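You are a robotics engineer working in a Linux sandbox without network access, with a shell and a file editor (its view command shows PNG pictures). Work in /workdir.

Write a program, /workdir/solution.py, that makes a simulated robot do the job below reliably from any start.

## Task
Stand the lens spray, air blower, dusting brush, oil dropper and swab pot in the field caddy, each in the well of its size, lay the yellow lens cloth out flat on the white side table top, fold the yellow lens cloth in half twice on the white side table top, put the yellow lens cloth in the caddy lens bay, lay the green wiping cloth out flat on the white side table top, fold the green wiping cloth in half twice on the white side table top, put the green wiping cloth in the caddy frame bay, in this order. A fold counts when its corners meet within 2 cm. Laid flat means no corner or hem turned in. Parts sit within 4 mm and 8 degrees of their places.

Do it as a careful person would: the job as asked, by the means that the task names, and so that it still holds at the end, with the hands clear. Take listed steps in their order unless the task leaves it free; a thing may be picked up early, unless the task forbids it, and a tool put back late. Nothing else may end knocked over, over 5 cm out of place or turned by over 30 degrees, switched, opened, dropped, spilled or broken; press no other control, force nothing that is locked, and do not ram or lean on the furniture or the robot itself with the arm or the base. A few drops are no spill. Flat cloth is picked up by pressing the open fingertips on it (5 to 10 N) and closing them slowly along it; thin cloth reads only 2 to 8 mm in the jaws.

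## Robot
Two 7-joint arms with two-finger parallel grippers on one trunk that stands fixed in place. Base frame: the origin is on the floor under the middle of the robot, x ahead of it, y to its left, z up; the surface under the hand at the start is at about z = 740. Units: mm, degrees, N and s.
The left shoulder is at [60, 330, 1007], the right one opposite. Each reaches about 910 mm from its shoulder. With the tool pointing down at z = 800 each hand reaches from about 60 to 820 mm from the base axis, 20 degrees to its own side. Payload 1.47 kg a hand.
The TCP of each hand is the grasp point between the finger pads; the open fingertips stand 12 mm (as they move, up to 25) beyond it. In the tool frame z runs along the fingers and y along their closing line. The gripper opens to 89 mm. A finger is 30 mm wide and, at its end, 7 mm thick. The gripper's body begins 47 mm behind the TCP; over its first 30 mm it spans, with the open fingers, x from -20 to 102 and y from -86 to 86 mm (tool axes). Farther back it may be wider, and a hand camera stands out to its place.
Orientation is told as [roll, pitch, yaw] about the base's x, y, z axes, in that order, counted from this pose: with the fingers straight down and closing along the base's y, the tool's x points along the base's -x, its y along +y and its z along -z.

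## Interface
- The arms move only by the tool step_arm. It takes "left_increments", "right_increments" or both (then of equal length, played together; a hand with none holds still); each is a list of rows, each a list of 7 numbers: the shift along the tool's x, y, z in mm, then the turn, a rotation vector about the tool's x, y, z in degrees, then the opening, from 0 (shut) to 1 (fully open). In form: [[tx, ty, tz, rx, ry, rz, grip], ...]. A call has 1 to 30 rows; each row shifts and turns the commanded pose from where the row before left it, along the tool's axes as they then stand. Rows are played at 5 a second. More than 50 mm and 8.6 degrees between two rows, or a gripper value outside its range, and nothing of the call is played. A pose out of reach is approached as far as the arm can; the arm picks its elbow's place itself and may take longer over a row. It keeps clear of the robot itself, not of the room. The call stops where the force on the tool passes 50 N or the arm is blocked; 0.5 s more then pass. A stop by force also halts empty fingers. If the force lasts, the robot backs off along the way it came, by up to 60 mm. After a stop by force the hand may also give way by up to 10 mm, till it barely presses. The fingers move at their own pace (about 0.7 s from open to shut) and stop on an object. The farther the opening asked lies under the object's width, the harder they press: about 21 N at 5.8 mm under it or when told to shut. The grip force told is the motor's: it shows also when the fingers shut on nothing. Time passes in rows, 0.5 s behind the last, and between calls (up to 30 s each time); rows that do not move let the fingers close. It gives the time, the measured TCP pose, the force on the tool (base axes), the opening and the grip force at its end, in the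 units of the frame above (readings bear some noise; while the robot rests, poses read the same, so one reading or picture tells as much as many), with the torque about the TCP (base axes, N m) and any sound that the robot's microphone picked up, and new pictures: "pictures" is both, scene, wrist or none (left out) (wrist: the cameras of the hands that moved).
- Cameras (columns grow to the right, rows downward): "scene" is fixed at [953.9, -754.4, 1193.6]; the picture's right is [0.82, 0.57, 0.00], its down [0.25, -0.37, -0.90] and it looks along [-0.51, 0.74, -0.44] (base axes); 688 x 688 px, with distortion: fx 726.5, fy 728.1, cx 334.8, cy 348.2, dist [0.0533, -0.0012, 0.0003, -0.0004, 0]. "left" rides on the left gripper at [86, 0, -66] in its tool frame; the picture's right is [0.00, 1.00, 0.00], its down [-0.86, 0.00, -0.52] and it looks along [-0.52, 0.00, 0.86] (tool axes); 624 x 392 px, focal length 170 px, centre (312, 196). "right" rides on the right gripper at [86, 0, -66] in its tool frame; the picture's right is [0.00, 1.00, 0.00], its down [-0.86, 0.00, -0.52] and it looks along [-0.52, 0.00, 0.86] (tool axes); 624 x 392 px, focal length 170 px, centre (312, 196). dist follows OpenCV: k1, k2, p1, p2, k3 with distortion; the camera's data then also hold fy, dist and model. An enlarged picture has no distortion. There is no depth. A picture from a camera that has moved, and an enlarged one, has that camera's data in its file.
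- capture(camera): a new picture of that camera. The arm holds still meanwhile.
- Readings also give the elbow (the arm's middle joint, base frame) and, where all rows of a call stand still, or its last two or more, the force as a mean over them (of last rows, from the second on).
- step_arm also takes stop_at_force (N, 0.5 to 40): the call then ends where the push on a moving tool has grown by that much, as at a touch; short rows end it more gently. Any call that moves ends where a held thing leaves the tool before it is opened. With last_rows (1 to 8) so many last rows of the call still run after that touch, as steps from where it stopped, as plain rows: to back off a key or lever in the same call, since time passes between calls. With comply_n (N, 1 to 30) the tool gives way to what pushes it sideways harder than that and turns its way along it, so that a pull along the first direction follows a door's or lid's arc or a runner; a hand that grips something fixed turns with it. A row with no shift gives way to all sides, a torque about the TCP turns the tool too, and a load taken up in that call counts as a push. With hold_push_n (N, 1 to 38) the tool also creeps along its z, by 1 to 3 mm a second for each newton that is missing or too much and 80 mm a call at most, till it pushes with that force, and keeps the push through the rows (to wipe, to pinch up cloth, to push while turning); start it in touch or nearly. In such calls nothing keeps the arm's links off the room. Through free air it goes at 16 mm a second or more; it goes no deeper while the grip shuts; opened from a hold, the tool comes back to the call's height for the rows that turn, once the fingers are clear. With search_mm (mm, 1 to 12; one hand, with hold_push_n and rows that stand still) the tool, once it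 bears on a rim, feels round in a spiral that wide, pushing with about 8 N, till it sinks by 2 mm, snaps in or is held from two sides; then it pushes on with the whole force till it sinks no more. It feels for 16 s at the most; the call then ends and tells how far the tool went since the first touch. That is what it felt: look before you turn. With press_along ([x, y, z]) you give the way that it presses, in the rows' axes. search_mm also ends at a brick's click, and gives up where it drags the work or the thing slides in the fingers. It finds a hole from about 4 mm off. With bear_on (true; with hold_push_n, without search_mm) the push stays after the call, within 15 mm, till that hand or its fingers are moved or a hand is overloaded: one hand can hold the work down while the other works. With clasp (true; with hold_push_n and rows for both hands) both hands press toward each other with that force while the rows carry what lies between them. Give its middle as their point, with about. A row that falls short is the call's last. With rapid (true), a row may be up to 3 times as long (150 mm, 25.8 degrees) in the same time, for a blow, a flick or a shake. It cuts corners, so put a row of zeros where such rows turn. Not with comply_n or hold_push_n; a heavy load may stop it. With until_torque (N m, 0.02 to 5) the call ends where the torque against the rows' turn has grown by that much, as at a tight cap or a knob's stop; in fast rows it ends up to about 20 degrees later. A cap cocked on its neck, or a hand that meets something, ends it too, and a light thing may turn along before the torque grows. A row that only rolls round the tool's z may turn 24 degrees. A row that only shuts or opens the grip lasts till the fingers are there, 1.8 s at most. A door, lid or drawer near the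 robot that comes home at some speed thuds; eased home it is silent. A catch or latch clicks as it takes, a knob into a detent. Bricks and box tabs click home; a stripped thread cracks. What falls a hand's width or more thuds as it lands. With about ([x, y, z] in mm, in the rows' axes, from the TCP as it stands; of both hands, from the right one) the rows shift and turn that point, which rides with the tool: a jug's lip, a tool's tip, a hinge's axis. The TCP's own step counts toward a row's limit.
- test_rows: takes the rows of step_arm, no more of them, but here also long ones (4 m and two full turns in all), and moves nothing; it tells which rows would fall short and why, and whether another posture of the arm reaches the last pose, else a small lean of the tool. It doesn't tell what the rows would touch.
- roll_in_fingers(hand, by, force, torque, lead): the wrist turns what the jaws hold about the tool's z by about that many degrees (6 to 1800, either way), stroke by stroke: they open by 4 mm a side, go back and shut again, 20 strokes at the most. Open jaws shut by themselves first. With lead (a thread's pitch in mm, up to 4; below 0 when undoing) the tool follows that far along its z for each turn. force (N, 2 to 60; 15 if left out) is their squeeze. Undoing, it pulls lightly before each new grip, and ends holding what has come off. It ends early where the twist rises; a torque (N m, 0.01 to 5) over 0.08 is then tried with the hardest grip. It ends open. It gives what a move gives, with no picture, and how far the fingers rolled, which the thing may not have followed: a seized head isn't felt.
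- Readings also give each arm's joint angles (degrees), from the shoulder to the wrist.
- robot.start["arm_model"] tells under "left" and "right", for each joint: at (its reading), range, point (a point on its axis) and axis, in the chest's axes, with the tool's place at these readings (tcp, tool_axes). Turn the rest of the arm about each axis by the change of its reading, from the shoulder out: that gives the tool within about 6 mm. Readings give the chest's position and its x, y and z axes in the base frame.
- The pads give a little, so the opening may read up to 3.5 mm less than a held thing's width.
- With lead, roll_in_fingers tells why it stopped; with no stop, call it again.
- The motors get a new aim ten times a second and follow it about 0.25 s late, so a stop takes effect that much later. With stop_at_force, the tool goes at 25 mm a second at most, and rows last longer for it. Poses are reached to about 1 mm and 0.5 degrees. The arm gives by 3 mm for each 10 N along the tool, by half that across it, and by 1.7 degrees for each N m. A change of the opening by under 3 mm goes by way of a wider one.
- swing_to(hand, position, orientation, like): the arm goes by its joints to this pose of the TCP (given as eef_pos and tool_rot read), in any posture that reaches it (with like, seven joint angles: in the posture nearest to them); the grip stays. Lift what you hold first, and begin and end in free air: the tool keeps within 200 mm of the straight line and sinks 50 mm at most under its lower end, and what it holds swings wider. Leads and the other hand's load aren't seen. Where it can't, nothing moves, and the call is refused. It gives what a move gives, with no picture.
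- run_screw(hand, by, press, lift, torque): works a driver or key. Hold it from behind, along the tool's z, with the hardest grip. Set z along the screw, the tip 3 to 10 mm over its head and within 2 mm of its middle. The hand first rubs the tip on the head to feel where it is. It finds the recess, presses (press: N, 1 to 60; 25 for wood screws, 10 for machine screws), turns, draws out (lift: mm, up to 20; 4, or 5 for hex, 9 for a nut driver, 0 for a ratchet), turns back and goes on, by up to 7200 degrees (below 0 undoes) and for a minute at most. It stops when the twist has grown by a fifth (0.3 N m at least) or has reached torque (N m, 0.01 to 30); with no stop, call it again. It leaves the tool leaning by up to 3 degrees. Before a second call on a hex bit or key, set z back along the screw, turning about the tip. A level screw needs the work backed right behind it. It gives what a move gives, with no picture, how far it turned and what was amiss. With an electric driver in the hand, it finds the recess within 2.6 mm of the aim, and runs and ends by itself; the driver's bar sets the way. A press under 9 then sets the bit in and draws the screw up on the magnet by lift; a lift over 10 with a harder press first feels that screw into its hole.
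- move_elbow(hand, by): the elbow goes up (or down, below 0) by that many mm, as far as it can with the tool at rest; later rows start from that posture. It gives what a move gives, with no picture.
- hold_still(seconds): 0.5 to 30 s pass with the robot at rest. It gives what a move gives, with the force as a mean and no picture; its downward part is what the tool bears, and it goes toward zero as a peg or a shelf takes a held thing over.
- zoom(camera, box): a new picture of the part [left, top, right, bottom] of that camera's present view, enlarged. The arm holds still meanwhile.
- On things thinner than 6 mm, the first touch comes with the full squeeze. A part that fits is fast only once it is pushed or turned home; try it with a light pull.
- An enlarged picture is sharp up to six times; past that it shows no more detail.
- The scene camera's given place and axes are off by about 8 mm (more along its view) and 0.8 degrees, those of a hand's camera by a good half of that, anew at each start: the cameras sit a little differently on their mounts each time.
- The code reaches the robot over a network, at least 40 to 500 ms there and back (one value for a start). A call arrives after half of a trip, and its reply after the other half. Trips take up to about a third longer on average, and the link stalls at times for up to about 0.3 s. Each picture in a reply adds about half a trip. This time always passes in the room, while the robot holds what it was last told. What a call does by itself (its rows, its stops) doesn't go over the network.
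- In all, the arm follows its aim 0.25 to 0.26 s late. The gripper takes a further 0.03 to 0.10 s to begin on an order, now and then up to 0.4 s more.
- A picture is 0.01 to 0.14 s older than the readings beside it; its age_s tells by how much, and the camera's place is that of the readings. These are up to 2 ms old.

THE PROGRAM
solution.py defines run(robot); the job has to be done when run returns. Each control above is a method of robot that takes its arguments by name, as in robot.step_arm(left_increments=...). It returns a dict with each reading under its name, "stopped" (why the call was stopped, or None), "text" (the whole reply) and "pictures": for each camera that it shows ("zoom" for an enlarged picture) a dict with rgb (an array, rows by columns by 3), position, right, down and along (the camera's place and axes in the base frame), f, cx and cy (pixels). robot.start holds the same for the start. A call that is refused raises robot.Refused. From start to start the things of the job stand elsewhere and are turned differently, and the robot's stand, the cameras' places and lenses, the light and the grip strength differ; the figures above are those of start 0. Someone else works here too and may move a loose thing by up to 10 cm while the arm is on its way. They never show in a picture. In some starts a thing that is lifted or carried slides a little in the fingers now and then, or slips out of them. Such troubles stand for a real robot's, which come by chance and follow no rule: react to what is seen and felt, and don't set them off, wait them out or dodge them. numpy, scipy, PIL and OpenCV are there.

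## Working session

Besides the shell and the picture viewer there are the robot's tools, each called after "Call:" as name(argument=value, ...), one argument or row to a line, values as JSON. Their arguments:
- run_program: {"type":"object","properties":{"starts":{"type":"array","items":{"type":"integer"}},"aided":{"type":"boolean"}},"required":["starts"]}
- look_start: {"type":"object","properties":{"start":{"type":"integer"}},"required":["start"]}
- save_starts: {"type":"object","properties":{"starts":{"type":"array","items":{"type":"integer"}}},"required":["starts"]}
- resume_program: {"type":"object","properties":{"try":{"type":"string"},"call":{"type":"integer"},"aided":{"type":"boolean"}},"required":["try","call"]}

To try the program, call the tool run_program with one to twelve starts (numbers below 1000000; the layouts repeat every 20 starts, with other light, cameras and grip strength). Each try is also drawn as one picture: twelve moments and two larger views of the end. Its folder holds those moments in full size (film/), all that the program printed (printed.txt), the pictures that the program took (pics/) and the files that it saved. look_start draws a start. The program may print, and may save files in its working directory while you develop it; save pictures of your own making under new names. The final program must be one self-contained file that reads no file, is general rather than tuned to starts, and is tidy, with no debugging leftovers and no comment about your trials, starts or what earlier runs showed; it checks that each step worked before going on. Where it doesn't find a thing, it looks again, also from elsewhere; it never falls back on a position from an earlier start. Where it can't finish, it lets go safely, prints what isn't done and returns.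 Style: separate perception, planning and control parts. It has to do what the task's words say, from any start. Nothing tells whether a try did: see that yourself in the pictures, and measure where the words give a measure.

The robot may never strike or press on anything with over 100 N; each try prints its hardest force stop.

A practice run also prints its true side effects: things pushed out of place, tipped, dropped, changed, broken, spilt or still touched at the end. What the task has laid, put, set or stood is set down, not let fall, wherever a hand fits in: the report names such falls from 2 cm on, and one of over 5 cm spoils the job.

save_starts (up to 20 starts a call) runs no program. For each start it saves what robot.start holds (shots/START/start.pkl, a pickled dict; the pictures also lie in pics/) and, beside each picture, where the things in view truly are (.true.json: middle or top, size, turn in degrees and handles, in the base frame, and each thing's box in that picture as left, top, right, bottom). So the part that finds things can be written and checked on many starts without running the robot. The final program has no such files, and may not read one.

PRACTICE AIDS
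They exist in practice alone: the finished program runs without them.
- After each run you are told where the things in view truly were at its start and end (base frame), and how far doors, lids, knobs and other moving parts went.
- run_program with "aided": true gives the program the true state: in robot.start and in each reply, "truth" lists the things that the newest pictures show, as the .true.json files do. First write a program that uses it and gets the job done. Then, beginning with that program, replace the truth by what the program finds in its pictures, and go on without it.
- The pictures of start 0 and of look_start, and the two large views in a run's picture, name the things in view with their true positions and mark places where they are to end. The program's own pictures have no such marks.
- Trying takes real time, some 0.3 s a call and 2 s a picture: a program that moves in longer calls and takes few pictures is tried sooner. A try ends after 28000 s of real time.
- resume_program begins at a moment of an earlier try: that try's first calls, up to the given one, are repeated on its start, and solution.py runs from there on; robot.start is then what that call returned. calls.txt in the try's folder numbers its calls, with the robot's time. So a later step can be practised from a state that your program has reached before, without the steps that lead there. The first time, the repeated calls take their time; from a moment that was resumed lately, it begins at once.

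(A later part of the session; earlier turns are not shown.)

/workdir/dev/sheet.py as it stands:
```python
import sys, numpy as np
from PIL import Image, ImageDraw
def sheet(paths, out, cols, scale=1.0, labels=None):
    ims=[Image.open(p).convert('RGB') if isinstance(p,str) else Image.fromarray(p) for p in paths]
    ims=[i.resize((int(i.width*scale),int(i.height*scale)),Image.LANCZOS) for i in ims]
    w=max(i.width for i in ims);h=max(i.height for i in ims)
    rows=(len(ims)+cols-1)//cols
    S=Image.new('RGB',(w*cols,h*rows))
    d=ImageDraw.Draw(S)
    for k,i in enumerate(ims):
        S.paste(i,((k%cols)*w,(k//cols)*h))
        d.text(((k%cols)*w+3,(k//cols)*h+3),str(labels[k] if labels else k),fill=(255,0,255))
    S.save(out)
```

View /workdir/viz/s0.png

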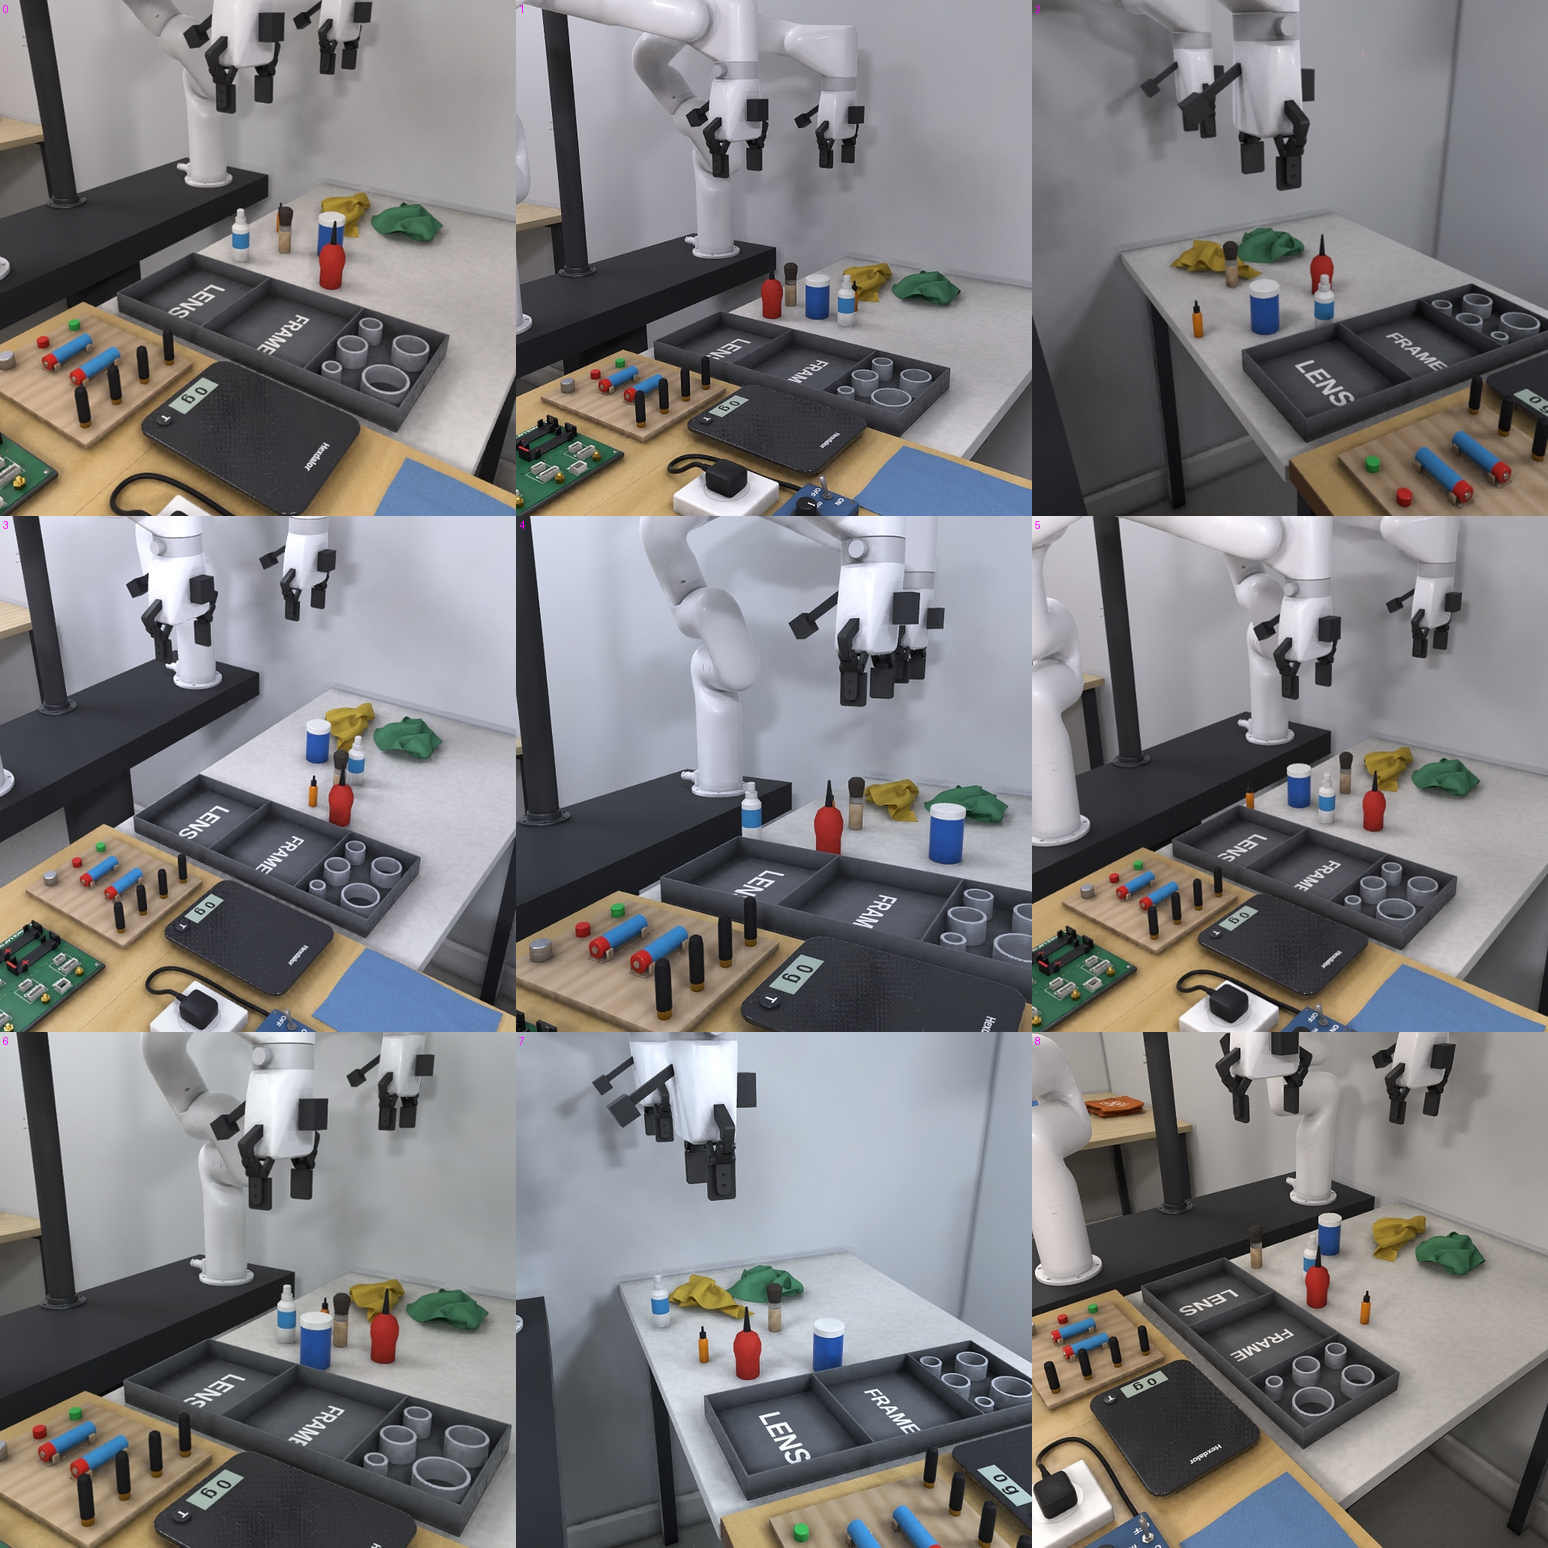

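View /workdir/viz/s1.png

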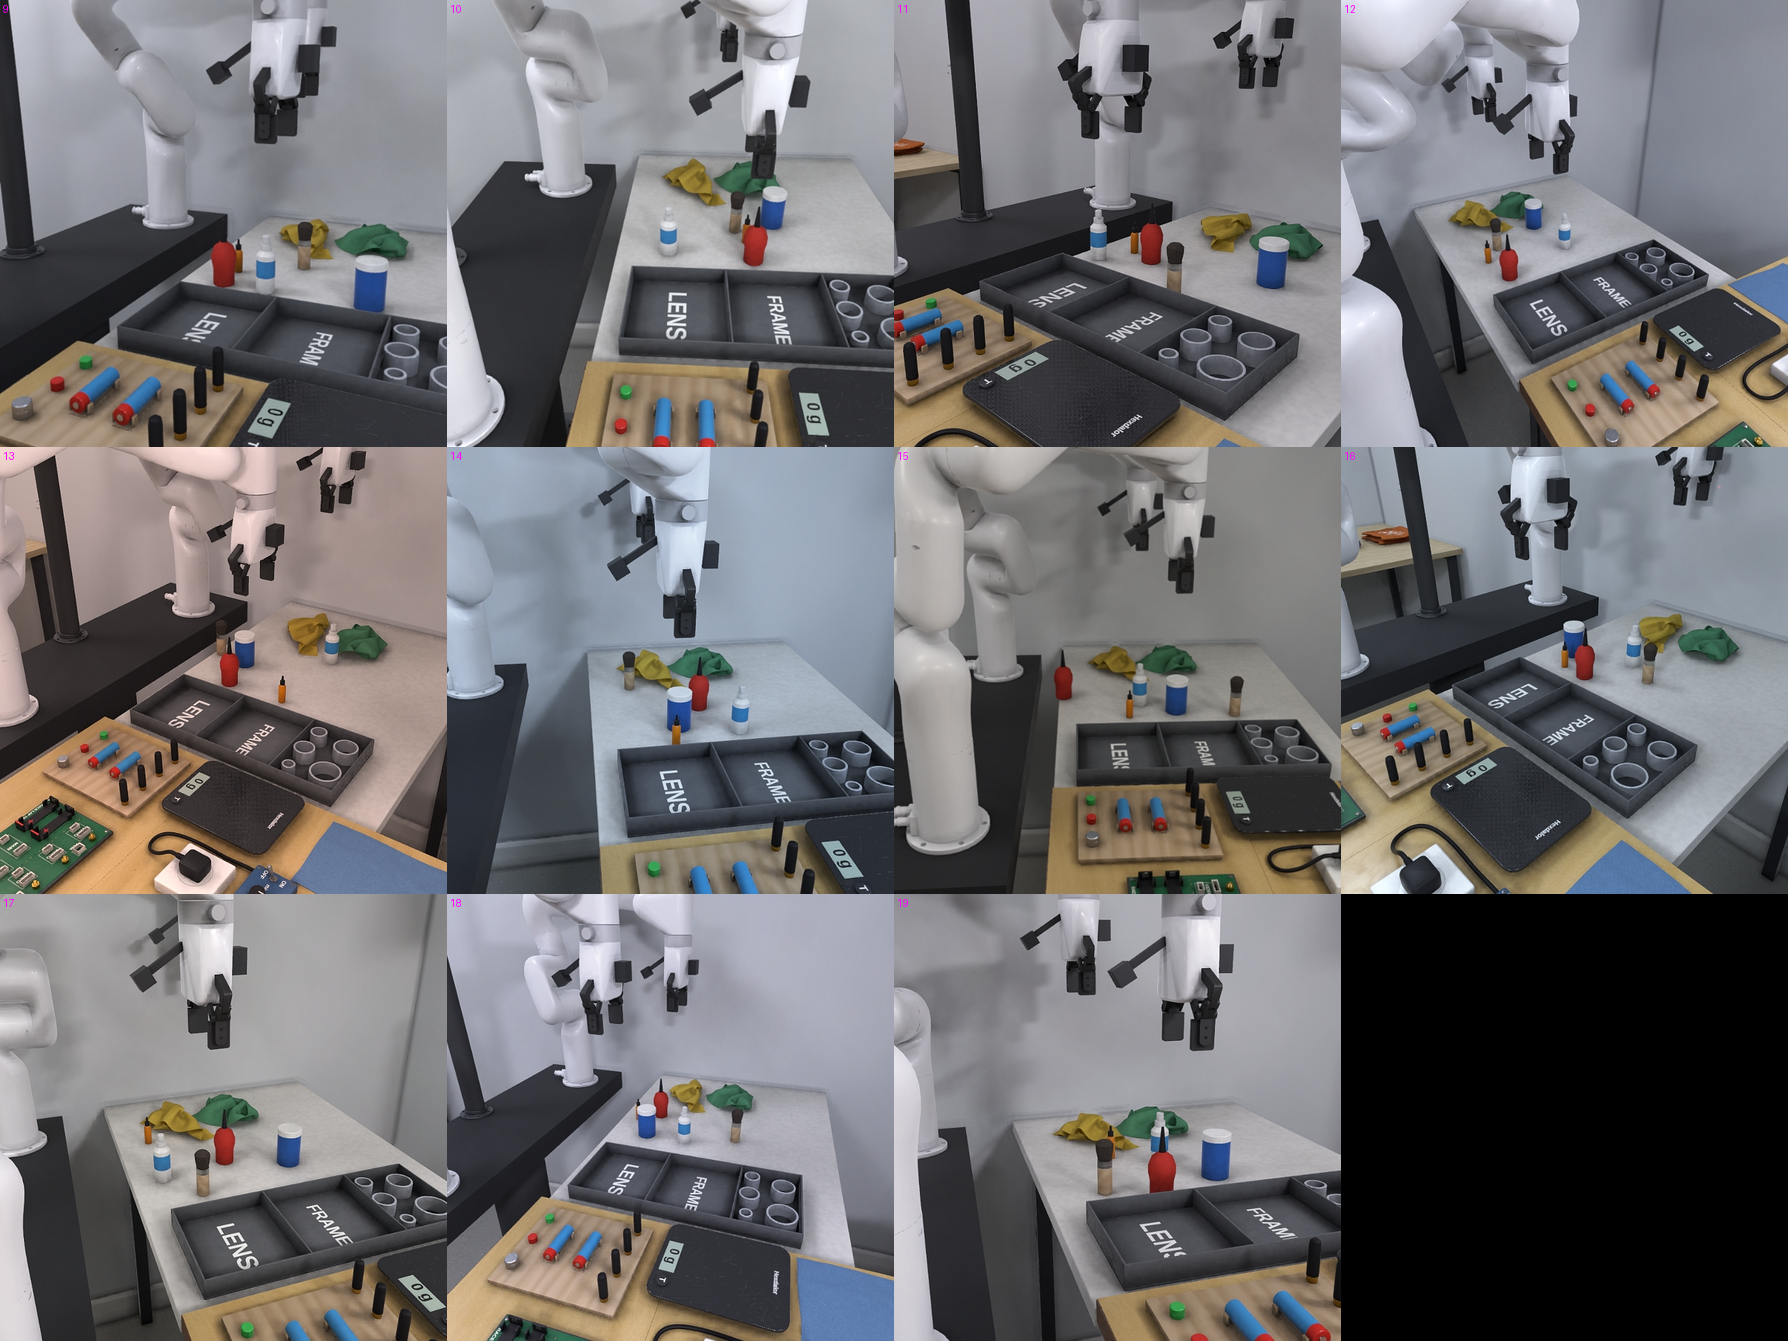

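```bash
cd /workdir; python3 -c "
import json,pickle,numpy as np
for i in range(20):
    T={}
    for c in ['scene','right','left']:
        for t in json.load(open(f'shots/{i}/pics/000_{c}.true.json'))['things']: T[t['name']]=t
    s=pickle.load(open(f'shots/{i}/start.pkl','rb'))
    tb=np.array(T['white side table top']['top'][:2])
    print(i,'table',tb,T['white side table top']['yaw'],'caddy',np.array(T['field caddy']['centre'][:2])-tb,T['field caddy']['yaw'],'items',[T[n]['centre'][:2] for n in ['lens spray','air blower','dusting brush','oil dropper','swab pot'] if n in T],'f',s['pictures']['scene']['f'],s['pictures']['left']['f'],s['pictures']['right']['f'], 'dist' in s['pictures']['left'], s['pictures']['left']['rgb'].shape)
    if i in (0,5,13): print([ (np.array(T[n]['own_corners'])[:,:2]-tb).tolist() for n in ['yellow lens cloth','green wiping cloth']])
"

```

```text
0 table [610.  98.] -90.0 caddy [ -22. -275.] -90.0 items [[407.0, -5.0], [592.0, 2.0], [456.0, 71.0], [397.0, 150.0], [536.0, 107.0]] f 726.5 170.5 170.5 False (392, 624, 3)
[[[-220.0, 248.0], [-169.0, 222.0], [-63.0, 118.0], [-205.0, 215.0]], [[38.0, 273.0], [61.0, 205.0], [45.0, 207.0], [-89.0, 249.0]]]
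1 table [660.  98.] -90.0 caddy [ -22. -275.] -90.0 items [[601.0, 62.0], [456.0, 20.0], [451.0, 97.0], [577.0, 140.0], [531.0, 72.0]] f 928.5 170.5 170.5 False (392, 624, 3)
2 table [660.  98.] -90.0 caddy [ -22. -275.] -90.0 items [[575.0, -49.0], [649.0, 73.0], [517.0, 192.0], [390.0, 39.0], [495.0, 6.0]] f 739.4 170.5 170.5 False (392, 624, 3)
3 table [660.  98.] -90.0 caddy [ -22. -275.] -90.0 items [[643.0, 110.0], [688.0, -30.0], [638.0, 56.0], [620.0, -11.0], [533.0, 149.0]] f 928.5 170.5 170.5 False (392, 624, 3)
4 table [560. 198.] -90.0 caddy [ -22. -275.] -90.0 items [[291.0, 83.0], [426.0, 86.0], [413.0, 228.0], [365.0, 228.0], [584.0, 158.0]] f 806.9 170.5 170.5 False (392, 624, 3)
5 table [560.  98.] -90.0 caddy [ -22. -275.] -90.0 items [[452.0, 12.0], [540.0, 40.0], [407.0, 149.0], [306.0, -47.0], [361.0, 44.0]] f 928.5 170.5 170.5 False (392, 624, 3)
[[[-220.0, 249.0], [-169.0, 222.0], [-63.0, 118.0], [-205.0, 215.0]], [[38.0, 273.0], [61.0, 205.0], [45.0, 207.0], [-89.0, 249.0]]]
6 table [560. 148.] -90.0 caddy [ -22. -275.] -90.0 items [[373.0, 95.0], [540.0, 118.0], [458.0, 131.0], [407.0, 168.0], [463.0, 38.0]] f 802.9 170.5 170.5 False (392, 624, 3)
7 table [610.  99.] -90.0 caddy [ -22. -276.] -90.0 items [[365.0, 235.0], [455.0, -1.0], [555.0, 134.0], [402.0, 67.0], [581.0, -31.0]] f 771.6 170.5 170.5 False (392, 624, 3)
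8 table [510.  99.] -90.0 caddy [ -22. -276.] -90.0 items [[399.0, 25.0], [466.0, -20.0], [279.0, -21.0], [564.0, 3.0], [322.0, 143.0]] f 704.8 170.5 170.5 False (392, 624, 3)
9 table [560.  98.] -90.0 caddy [ -22. -275.] -90.0 items [[427.0, 4.0], [348.0, 9.0], [457.0, 141.0], [349.0, 75.0], [599.0, 4.0]] f 855.0 170.5 170.5 False (392, 624, 3)
10 table [510. 148.] -90.0 caddy [ -22. -275.] -90.0 items [[321.0, 61.0], [485.0, 40.0], [457.0, 147.0], [476.0, 104.0], [536.0, 178.0]] f 769.5 170.5 170.5 False (392, 624, 3)
11 table [560.  98.] -90.0 caddy [ -22. -275.] -90.0 items [[318.0, 3.0], [405.0, 59.0], [529.0, -36.0], [349.0, 77.0], [626.0, 116.0]] f 833.6 170.5 170.5 False (392, 624, 3)
12 table [560.  98.] -90.0 caddy [ -22. -275.] -90.0 items [[570.0, 47.0], [384.0, -5.0], [408.0, 126.0], [364.0, 80.0], [551.0, 190.0]] f 598.0 170.5 170.5 False (392, 624, 3)
13 table [560. 148.] -90.0 caddy [ -22. -275.] -90.0 items [[535.0, 258.0], [389.0, 33.0], [289.0, 144.0], [529.0, 30.0], [367.0, 131.0]] f 928.5 170.5 170.5 False (392, 624, 3)
[[[-220.0, 249.0], [-169.0, 222.0], [-63.0, 118.0], [-205.0, 215.0]], [[38.0, 273.0], [61.0, 205.0], [45.0, 207.0], [-89.0, 249.0]]]
14 table [610. 148.] -90.0 caddy [ -22. -275.] -90.0 items [[608.0, 50.0], [550.0, 159.0], [413.0, 277.0], [474.0, 15.0], [492.0, 81.0]] f 759.7 170.5 170.5 False (392, 624, 3)
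15 table [510. 148.] -90.0 caddy [ -22. -275.] -90.0 items [[406.0, 125.0], [231.0, 172.0], [611.0, 57.0], [377.0, 57.0], [484.0, 82.0]] f 928.5 170.5 170.5 False (392, 624, 3)
16 table [610. 148.] -90.0 caddy [ -22. -275.] -90.0 items [[530.0, 166.0], [489.0, 44.0], [603.0, 123.0], [424.0, 46.0], [393.0, 107.0]] f 685.3 170.5 170.5 False (392, 624, 3)
17 table [560.  98.] -90.0 caddy [ -22. -275.] -90.0 items [[332.0, 68.0], [472.0, 95.0], [391.0, -10.0], [339.0, 236.0], [595.0, 44.0]] f 759.3 170.5 170.5 False (392, 624, 3)
18 table [610.  99.] -90.0 caddy [ -22. -276.] -90.0 items [[527.0, 29.0], [424.0, 153.0], [655.0, 70.0], [368.0, 113.0], [423.0, 33.0]] f 577.9 170.5 170.5 False (392, 624, 3)
19 table [560.  99.] -90.0 caddy [ -22. -276.] -90.0 items [[497.0, 109.0], [445.0, -36.0], [365.0, 9.0], [421.0, 169.0], [569.0, 25.0]] f 859.9 170.5 170.5 False (392, 624, 3)
```

```bash
cd /workdir; python3 -c "
import sys; sys.path.insert(0,'dev')
from sheet import sheet
ids=[0,3,8,13,15,18]
sheet([f'shots/{i}/pics/000_{c}.png' for i in ids for c in ['right','left']][:12],'viz/s0.png',3,1.0,labels=[f'{i}{c}' for i in ids for c in 'rl'])
"
```

```text
(no output)
```

View /workdir/viz/s0.png

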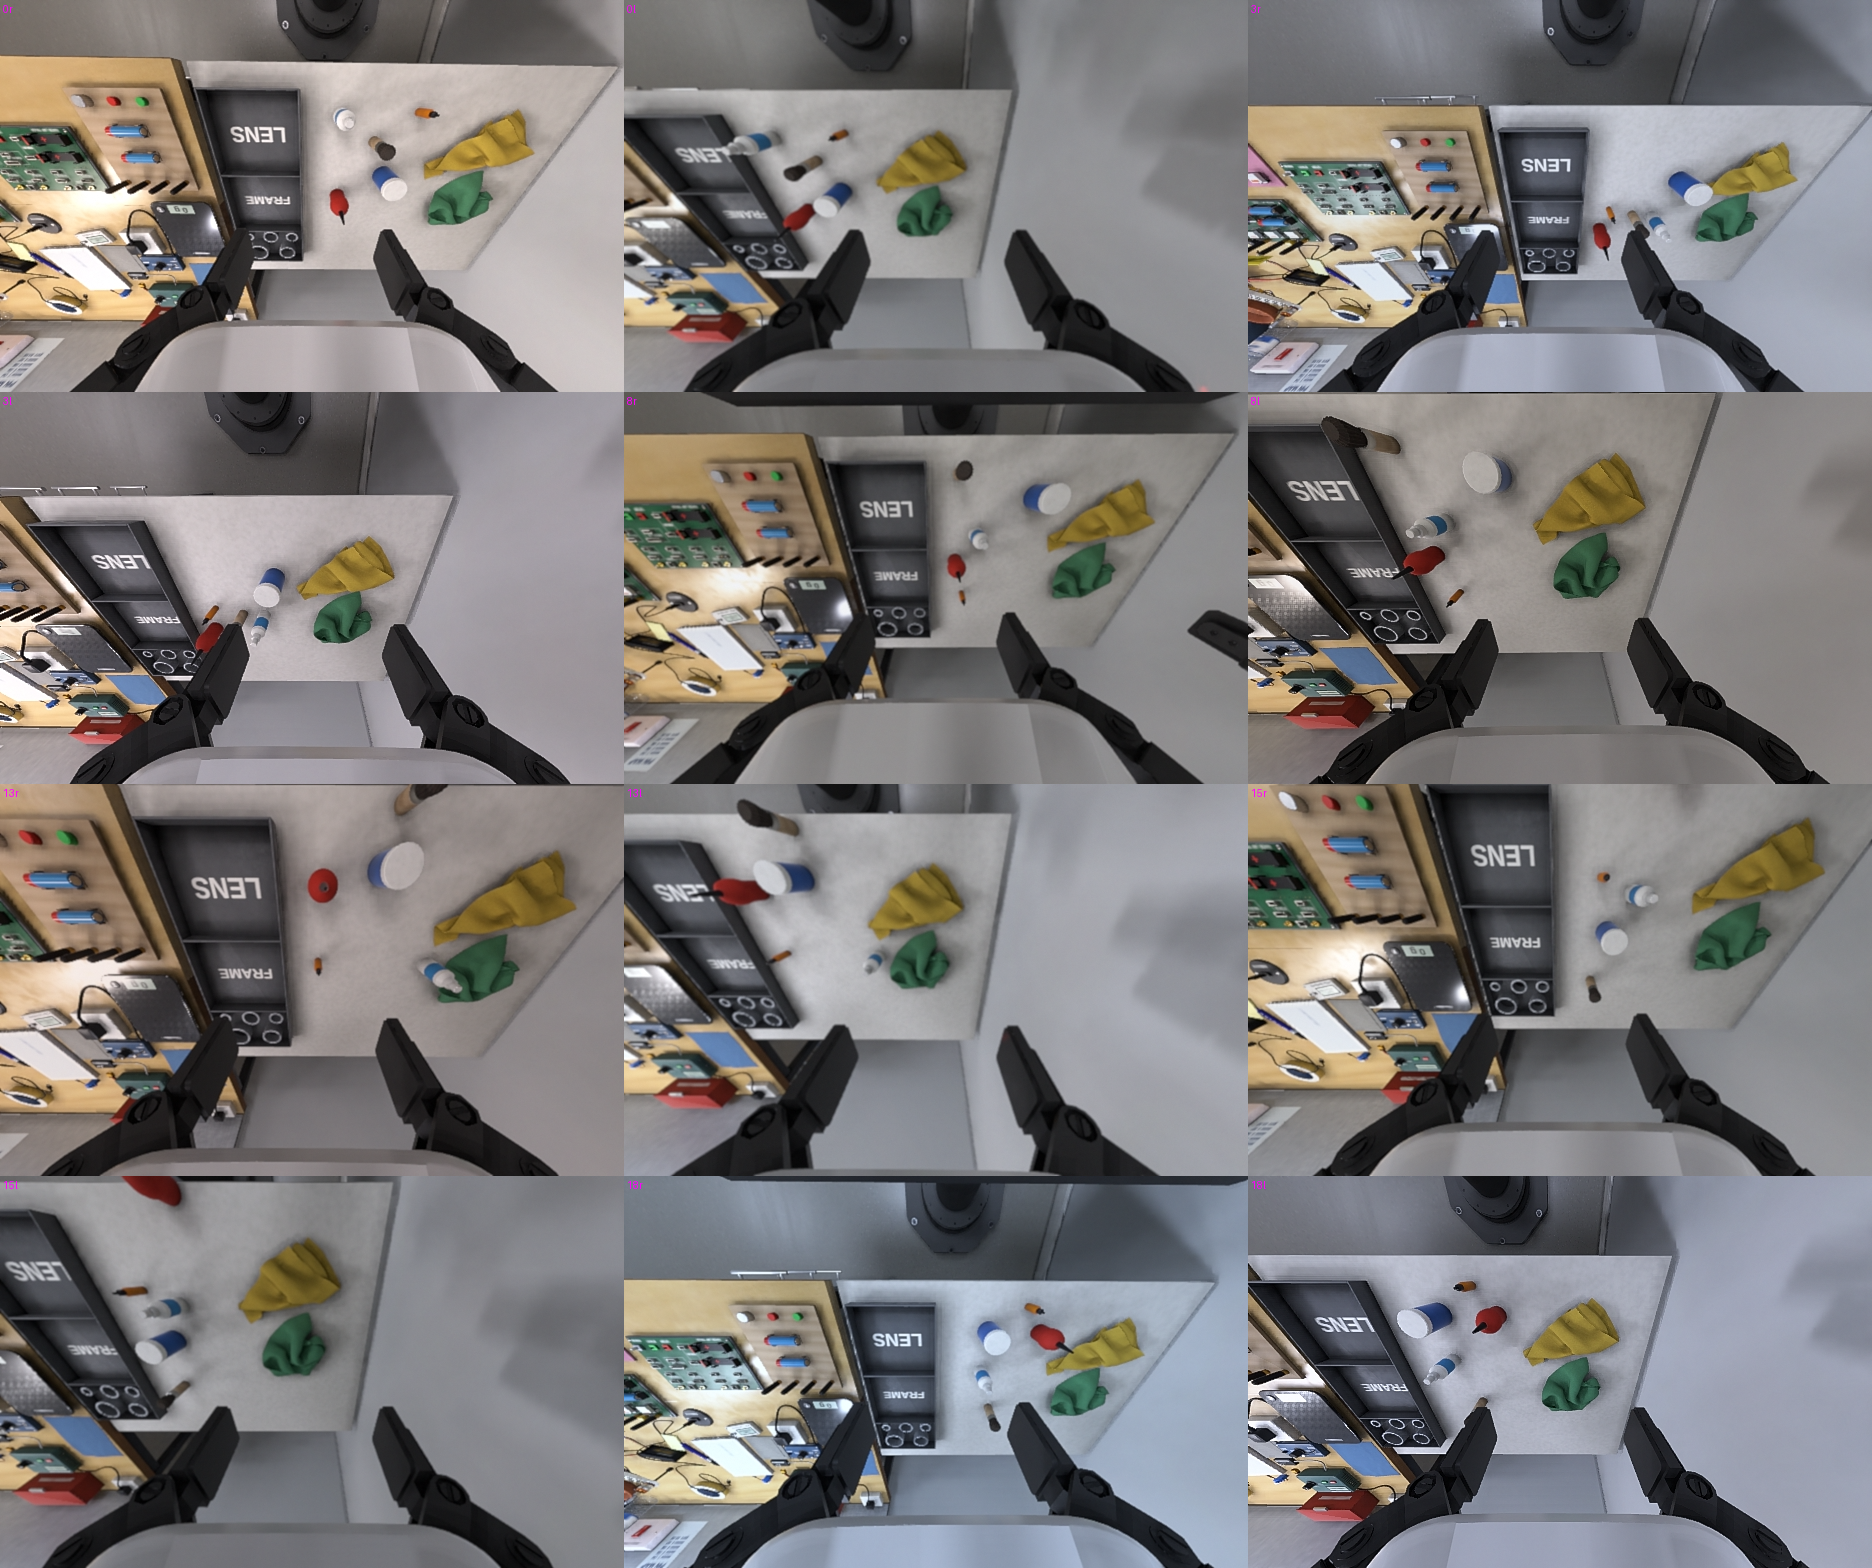

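```bash
cd /workdir; cat > dev/base.py <<'E'
import numpy as np, cv2, time, pickle, os, sys
from scipy.spatial.transform import Rotation as Rot
R0 = np.diag([-1.0, 1.0, -1.0])
def rpy(r, p, y):
    return Rot.from_euler('xyz', [r, p, y], degrees=True).as_matrix() @ R0
def to_rpy(R):
    return Rot.from_matrix(R @ R0).as_euler('xyz', degrees=True)
class Bot:
    def __init__(s, robot):
        s.r = robot; s.last = robot.start
        s.grip = {h: min(1, robot.start[h+'_finger_gap']/89) for h in ('left','right')}
    def pose(s, h):
        return np.array(s.last[h+'_eef_pos'], float), rpy(*s.last[h+'_tool_rot'])
    def rows(s, h, wps, step=40, ang=8):
        p, R = s.pose(h); out = []; g = s.grip[h]
        for w in wps:
            q, Q = np.array(w[0], float), (R if w[1] is None else w[1])
            g1 = g if len(w) < 3 or w[2] is None else w[2]
            rv = Rot.from_matrix(R.T @ Q).as_rotvec(degrees=True)
            n = max(1, int(np.ceil(max(np.linalg.norm(q-p)/step, np.linalg.norm(rv)/ang))))
            if len(w) > 3: n = max(n, w[3])
            d = (q-p)/n; dR = Rot.from_rotvec(rv/n, degrees=True).as_matrix()
            for k in range(n):
                out.append([*map(float, R.T @ d), *map(float, rv/n), float(g+(g1-g)*(k+1)/n)])
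                R = R @ dR
            p = q; g = g1
        s.grip[h] = g
        return out
    def play(s, left=None, right=None, **kw):
        n = max(len(left or []), len(right or []))
        for rows in (left, right):
            while rows and len(rows) < n: rows.append([0]*6+[rows[-1][6]])
        for i in range(0, n, 30):
            a = {}
            if left: a['left_increments'] = left[i:i+30]
            if right: a['right_increments'] = right[i:i+30]
            s.last = s.r.step_arm(**a, **kw)
            if s.last['stopped']: print('stopped:', s.last['stopped']); break
        return s.last
    def go(s, h, p, R=None, g=None, step=40, n=1, **kw):
        return s.play(**{h: s.rows(h, [(p, R, g, n)], step)}, **kw)
    def show(s, h, tag=''):
        L = s.last
        print(tag, h, 't', L['t'], L[h+'_eef_pos'], L[h+'_tool_rot'], 'F', L[h+'_force'], 'gap', L[h+'_finger_gap'], 'gf', L[h+'_gripper_force'])
def truth(rep, name):
    for t in rep.get('truth', []):
        if t['name'] == name: return t
E
cat dev/base.py > solution.py; cat >> solution.py <<'E'
def run(robot):
    b = Bot(robot); t0=time.time()
    print(os.getcwd(), os.cpu_count(), [k for k in robot.start.keys()])
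    print([m for m in dir(robot) if not m.startswith('_')])
    b.go('right', [700,-177,900], rpy(0,0,0), pictures='wrist'); b.show('right'); print(time.time()-t0)
    print(b.last['text'])
    z=robot.zoom(camera='right', box=[212,100,412,240]); print(time.time()-t0, z['text']); print({k:(v if k!='rgb' else v.shape) for k,v in z['pictures']['zoom'].items()})
    b.go('right', [790,-177,860], rpy(0,0,0), pictures='wrist'); b.show('right'); print(time.time()-t0)
    b.go('right', [480,40,930], rpy(0,0,0), pictures='wrist'); b.show('right'); print(time.time()-t0)
    b.go('left', [520,313,930], rpy(0,0,0), pictures='wrist'); b.show('left'); print(time.time()-t0)
    z=robot.zoom(camera='left', box=[182,30,442,250]); print(time.time()-t0); print({k:(v if k!='rgb' else v.shape) for k,v in z['pictures']['zoom'].items()})
    z=robot.zoom(camera='scene', box=[420,220,600,400]); print(time.time()-t0); print({k:(v if k!='rgb' else v.shape) for k,v in z['pictures']['zoom'].items()})
    z=robot.zoom(camera='scene', box=[290,260,470,400]); print(time.time()-t0)
    z=robot.zoom(camera='scene', box=[410,400,590,560]); print(time.time()-t0)
    z=robot.hold_still(seconds=10); print(time.time()-t0, z['t'])
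E
```

```text
(no output)
```

Call:
run_program(
  starts=[0],
  aided=true,
)

```text
start 0: the program ran to its end; ended at 20 s after 10 calls; force stops 0; side effects: none; picture: runs/002_start0/film.png
truly, at the start (base frame, mm): dusting brush middle [456.0, 71.0, 785.0], turned 96.0 degrees; lens spray middle [407.0, -5.0, 790.0], turned -105.0 degrees; oil dropper middle [397.0, 150.0, 772.0], turned -116.0 degrees; air blower middle [592.0, 2.0, 799.0], turned -49.0 degrees; swab pot middle [536.0, 107.0, 780.0], turned -38.0 degrees; yellow lens cloth middle [467.0, 313.0, 755.0], its own corners [[390.0, 346.0, 741.0], [441.0, 320.0, 741.0], [547.0, 216.0, 741.0], [405.0, 313.0, 760.0]], 27% lying open; white side table top top [610.0, 98.0, 740.0], turned -90.0 degrees; caddy lens bay top [444.0, -177.0, 744.0], turned -90.0 degrees; green wiping cloth middle [615.0, 322.0, 757.0], its own corners [[648.0, 371.0, 741.0], [671.0, 303.0, 742.0], [655.0, 305.0, 780.0], [521.0, 347.0, 741.0]], 26% lying open; caddy frame bay top [609.0, -177.0, 744.0], turned -90.0 degrees; field caddy middle [588.0, -177.0, 757.0], turned -90.0 degrees; stub aerial middle [545.0, -349.0, 795.0], turned -90.0 degrees; green key cap middle [383.0, -365.0, 775.0], turned -90.0 degrees; stub aerial middle [545.0, -393.0, 795.0], turned -90.0 degrees; round cell middle [433.0, -415.0, 781.0], turned -90.0 degrees; round cell middle [485.0, -415.0, 781.0], turned -90.0 degrees
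truly, at the end (base frame, mm): dusting brush middle [456.0, 71.0, 785.0], turned 96.0 degrees; lens spray middle [407.0, -5.0, 790.0], turned -105.0 degrees; oil dropper middle [397.0, 150.0, 772.0], turned -116.0 degrees; air blower middle [592.0, 2.0, 799.0], turned -49.0 degrees; swab pot middle [536.0, 107.0, 780.0], turned -38.0 degrees; yellow lens cloth middle [467.0, 313.0, 755.0], its own corners [[390.0, 346.0, 741.0], [441.0, 320.0, 741.0], [547.0, 216.0, 741.0], [405.0, 313.0, 760.0]], 27% lying open; white side table top top [610.0, 98.0, 740.0], turned -90.0 degrees; caddy lens bay top [444.0, -177.0, 744.0], turned -90.0 degrees; green wiping cloth middle [615.0, 322.0, 757.0], its own corners [[648.0, 371.0, 741.0], [671.0, 303.0, 742.0], [655.0, 305.0, 780.0], [521.0, 347.0, 741.0]], 26% lying open; caddy frame bay top [609.0, -177.0, 744.0], turned -90.0 degrees; field caddy middle [588.0, -177.0, 757.0], turned -90.0 degrees; stub aerial middle [545.0, -349.0, 795.0], turned -90.0 degrees; green key cap middle [383.0, -365.0, 775.0], turned -90.0 degrees
truly, parts that move: bench scale tare button slides from 0 (shut) to 2 (open) mm: -0 at the start, -0 to -0 on the way, -0 at the end
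ped', 'text', 't', 'left_eef_pos', 'left_tool_rot', 'left_force', 'left_wrist_torque', 'left_finger_gap', 'left_gripper_force', 'left_joint angles', 'left_elbow', 'right_eef_pos', 'right_tool_rot', 'right_force', 'right_wrist_torque', 'right_finger_gap', 'right_gripper_force', 'right_joint angles', 'right_elbow', 'chest position', 'chest axes', 'truth', 'pictures', 'arm_model']
['Refused', 'start']
 right t 2.9 [700.0, -178.9, 902.4] [0.0, 0.0, 0.0] F [0.6, -0.1, 0.7] gap 89.0 gf 0.1
4.754758358001709
t: 2.9
left_eef_pos: [408.7, 343.9, 1051.0]
left_tool_rot: [-0.1, -0.1, -0.1]
left_force: [-0.2, -1.0, -0.5]
left_wrist_torque: [-0.03, -0.02, -0.03]
left_finger_gap: 88.8
left_gripper_force: 0.0
left_joint angles: [-60.9, -38.7, 42.9, 126.2, 25.5, 84.6, 152.5]
left_elbow: [17.0, 177.7, 1259.9]
right_eef_pos: [700.0, -178.9, 902.4]
right_tool_rot: [0.0, 0.0, 0.0]
right_force: [0.6, -0.1, 0.7]
right_wrist_torque: [0.03, -0.03, 0.0]
right_finger_gap: 89.0
right_gripper_force: 0.1
right_joint angles: [14.3, 41.4, -1.5, 68.4, 1.1, 70.3, -167.2]
right_elbow: [285.7, -274.3, 1190.4]
right joints allow a turn about the tool's z of: [360.0, -10.0]
chest position: [0.0, 0.2, 1007.2]
chest axes: [[1.0, 0.0, 0.0], [0.0, 1.0, 0.0], [0.0, 0.0, 1.0]]
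5.679541826248169 2.80 times; it has an f, cx and cy of its own
{'position': array([ 613.1, -178.7,  969.2]), 'right': array([0.e+00, 1.e+00, 1.e-04]), 'down': array([ 8.556e-01, -1.000e-04,  5.177e-01]), 'along': array([ 0.5177,  0.    , -0.8556]), 'f': 477.4, 'cx': 312.0, 'cy': 268.8, 'age_s': 0.105, 'rgb': (392, 624, 3)}
 right t 4.3 [758.7, -177.5, 870.0] [0.0, 0.0, 0.0] F [0.2, -0.6, -0.5] gap 89.0 gf 0.0
8.39192008972168
 right t 7.8 [480.9, 43.7, 932.1] [0.0, 0.0, 0.0] F [-0.5, -0.6, -0.1] gap 89.0 gf 0.1
15.462562799453735
 left t 9.4 [521.2, 313.6, 931.8] [-0.2, 0.2, 0.1] F [0.6, 0.0, 0.8] gap 88.8 gf 0.2
19.024208307266235
19.7642662525177
{'position': array([434.7, 312.3, 997.8]), 'right': array([-5.0e-04,  1.0e+00, -2.1e-03]), 'down': array([0.8567, 0.0014, 0.5157]), 'along': array([ 0.5157, -0.0016, -0.8567]), 'f': 303.8, 'cx': 312.0, 'cy': 295.8, 'age_s': 0.122, 'rgb': (392, 624, 3)}
21.361562252044678
{'position': array([ 953.9, -754.4, 1193.6]), 'right': array([0.8234, 0.5675, 0.    ]), 'down': array([ 0.2519, -0.3655, -0.8961]), 'along': array([-0.5085,  0.7378, -0.4439]), 'f': 2787.7, 'cx': -324.6, 'cy': 489.7, 'age_s': 0.135, 'rgb': (688, 688, 3)}
22.705734729766846
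24.109474658966064
35.82868456840515 20.4
```

```bash
cd /workdir; ls runs/002_start0 runs/002_start0/pics; cat runs/002_start0/calls.txt | cut -c1-200; head -c 300 runs/002_start0/printed.txt; python3 -c "
import sys,glob; sys.path.insert(0,'dev')
from sheet import sheet
f=sorted(glob.glob('runs/002_start0/pics/*.png'))[3:]
print(f)
sheet([x for x in f if 'scene' not in x][:6],'viz/s0.png',3,1.0)
sheet(f[-3:],'viz/s1.png',3,0.9)
"
```

```text
runs/002_start0:
calls.txt
film
film.png
pics
printed.txt
solution.py

runs/002_start0/pics:
000_left.json
000_left.png
000_right.json
000_right.png
000_scene.json
000_scene.png
001_right.json
001_right.png
002_zoom.json
002_zoom.png
003_right.json
003_right.png
004_right.json
004_right.png
006_left.json
006_left.png
007_zoom.json
007_zoom.png
008_zoom.json
008_zoom.png
009_zoom.json
009_zoom.png
010_zoom.json
010_zoom.png
1 2.9 s step_arm
2 3.0 s zoom
3 4.3 s step_arm
4 7.8 s step_arm
5 9.4 s step_arm
6 9.5 s zoom
7 9.6 s zoom
8 9.7 s zoom
9 9.8 s zoom
10 20.4 s hold_still
/workdir/runs/002_start0 2 ['stopped', 'text', 't', 'left_eef_pos', 'left_tool_rot', 'left_force', 'left_wrist_torque', 'left_finger_gap', 'left_gripper_force', 'left_joint angles', 'left_elbow', 'right_eef_pos', 'right_tool_rot', 'right_force', 'right_wrist_torque', 'right_finger_gap', 'right_gripp['runs/002_start0/pics/001_right.png', 'runs/002_start0/pics/002_zoom.png', 'runs/002_start0/pics/003_right.png', 'runs/002_start0/pics/004_right.png', 'runs/002_start0/pics/006_left.png', 'runs/002_start0/pics/007_zoom.png', 'runs/002_start0/pics/008_zoom.png', 'runs/002_start0/pics/009_zoom.png', 'runs/002_start0/pics/010_zoom.png']
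```

View /workdir/viz/s0.png

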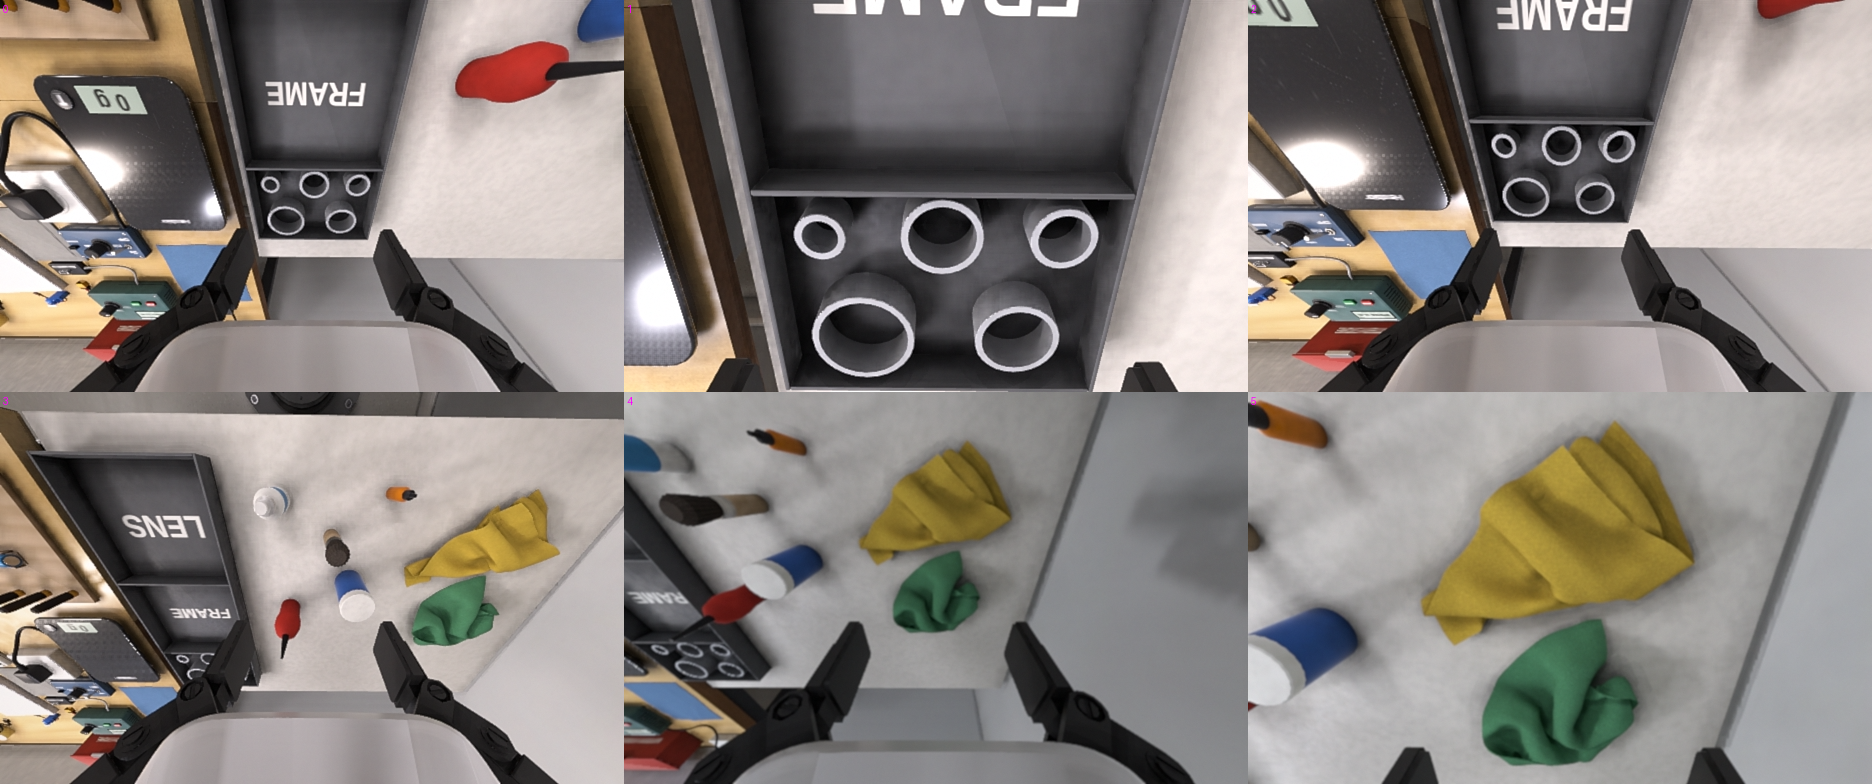

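View /workdir/viz/s1.png

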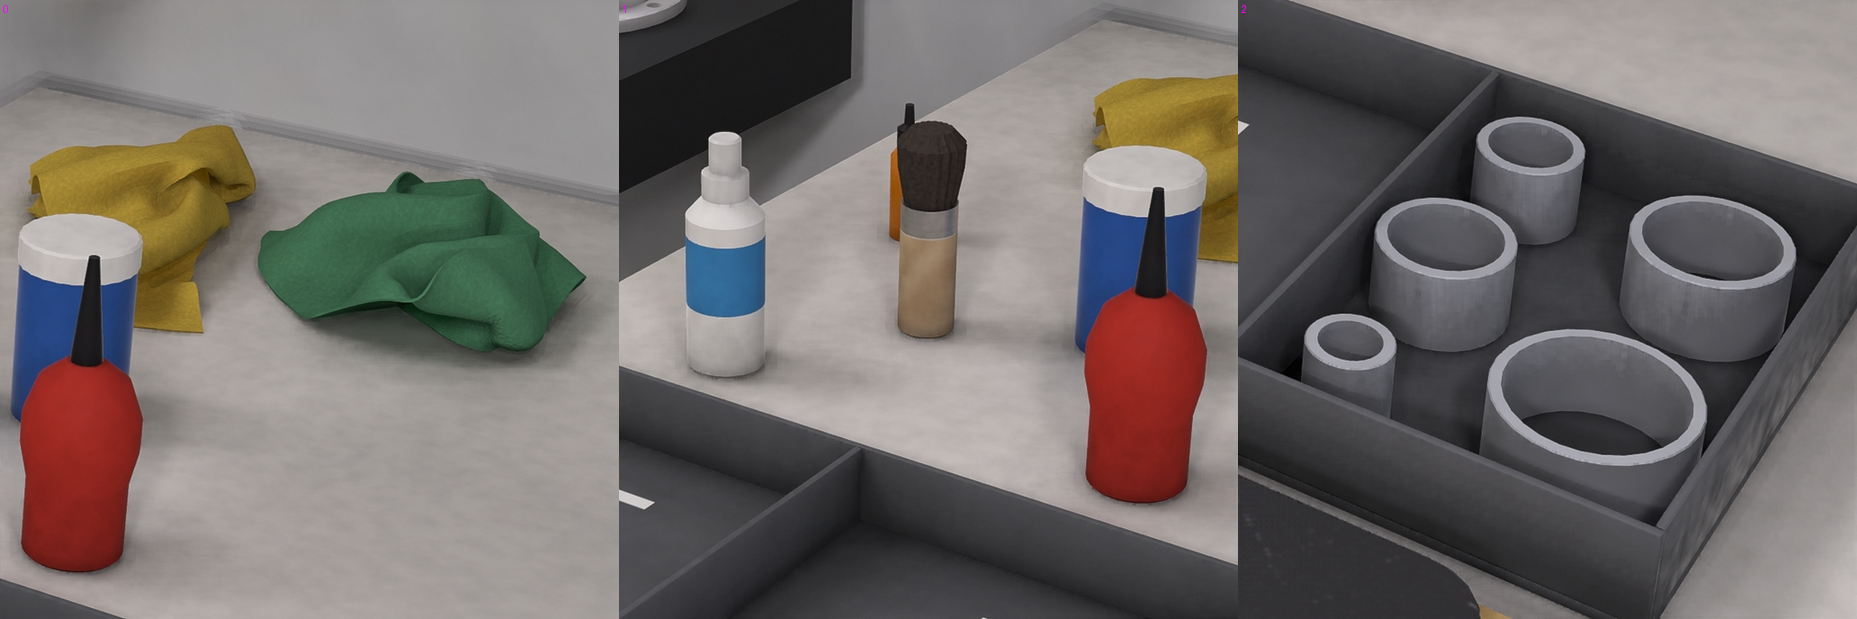

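```bash
cd /workdir; cat >> dev/base.py <<'E'
def ori(az, tilt=0.0):
    """tool x (camera side) toward azimuth az; fingers lean toward az by tilt"""
    return Rot.from_euler('z', az, degrees=True).as_matrix() @ Rot.from_euler('y', -tilt, degrees=True).as_matrix() @ np.diag([1.,-1.,-1.])
E
cat > solution.py <<'E'
import sys; sys.path.insert(0,'/workdir/dev')
from base import *
def run(robot):
    b = Bot(robot); t0=time.time()
    tb = np.array(truth(robot.start,'white side table top')['top'])
    def look(h,p,R):
        b.go(h,p,R); b.show(h,'arrive')
        b.last=robot.hold_still(seconds=0.5); b.show(h,'  rest')
        robot.capture(camera=h)
    o=tb*[1,1,0]
    look('right',o+[-150,-200,960],ori(180))
    b.play(right=[[0,0,0,0,0,0,1]]*2); b.show('right','zero rows')
    look('right',o+[-150,-200,960],ori(95))
    look('right',o+[-150,-200,960],ori(10))
    look('right',o+[-100,-250,930],ori(10,30))
    look('right',o+[-150,-300,930],ori(-80,0))
    look('right',o+[-150,-300,930],ori(-60,30))
    look('right',o+[100,-275,900],ori(10,30))
    robot.zoom(camera='right',box=[212,70,412,230])
    look('right',o+[140,-275,860],ori(10,30))
    robot.zoom(camera='right',box=[192,70,432,230])
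    look('right',o+[140,-320,860],ori(40,35))
    look('right',o+[-50,-50,940],ori(40,30))
    look('right',o+[-100,-50,940],ori(90,30))
    look('right',o+[-100,-50,940],ori(0,30))
    print(b.last['text'])
    print(robot.test_rows(right_increments=[[300,0,200,0,0,0,1]])['text'])
    print(robot.test_rows(right_increments=[[30,0,20,0,0,0,1]]))
    sc=robot.capture(camera='scene')
    print(time.time()-t0)
E
```

```text
(no output)
```

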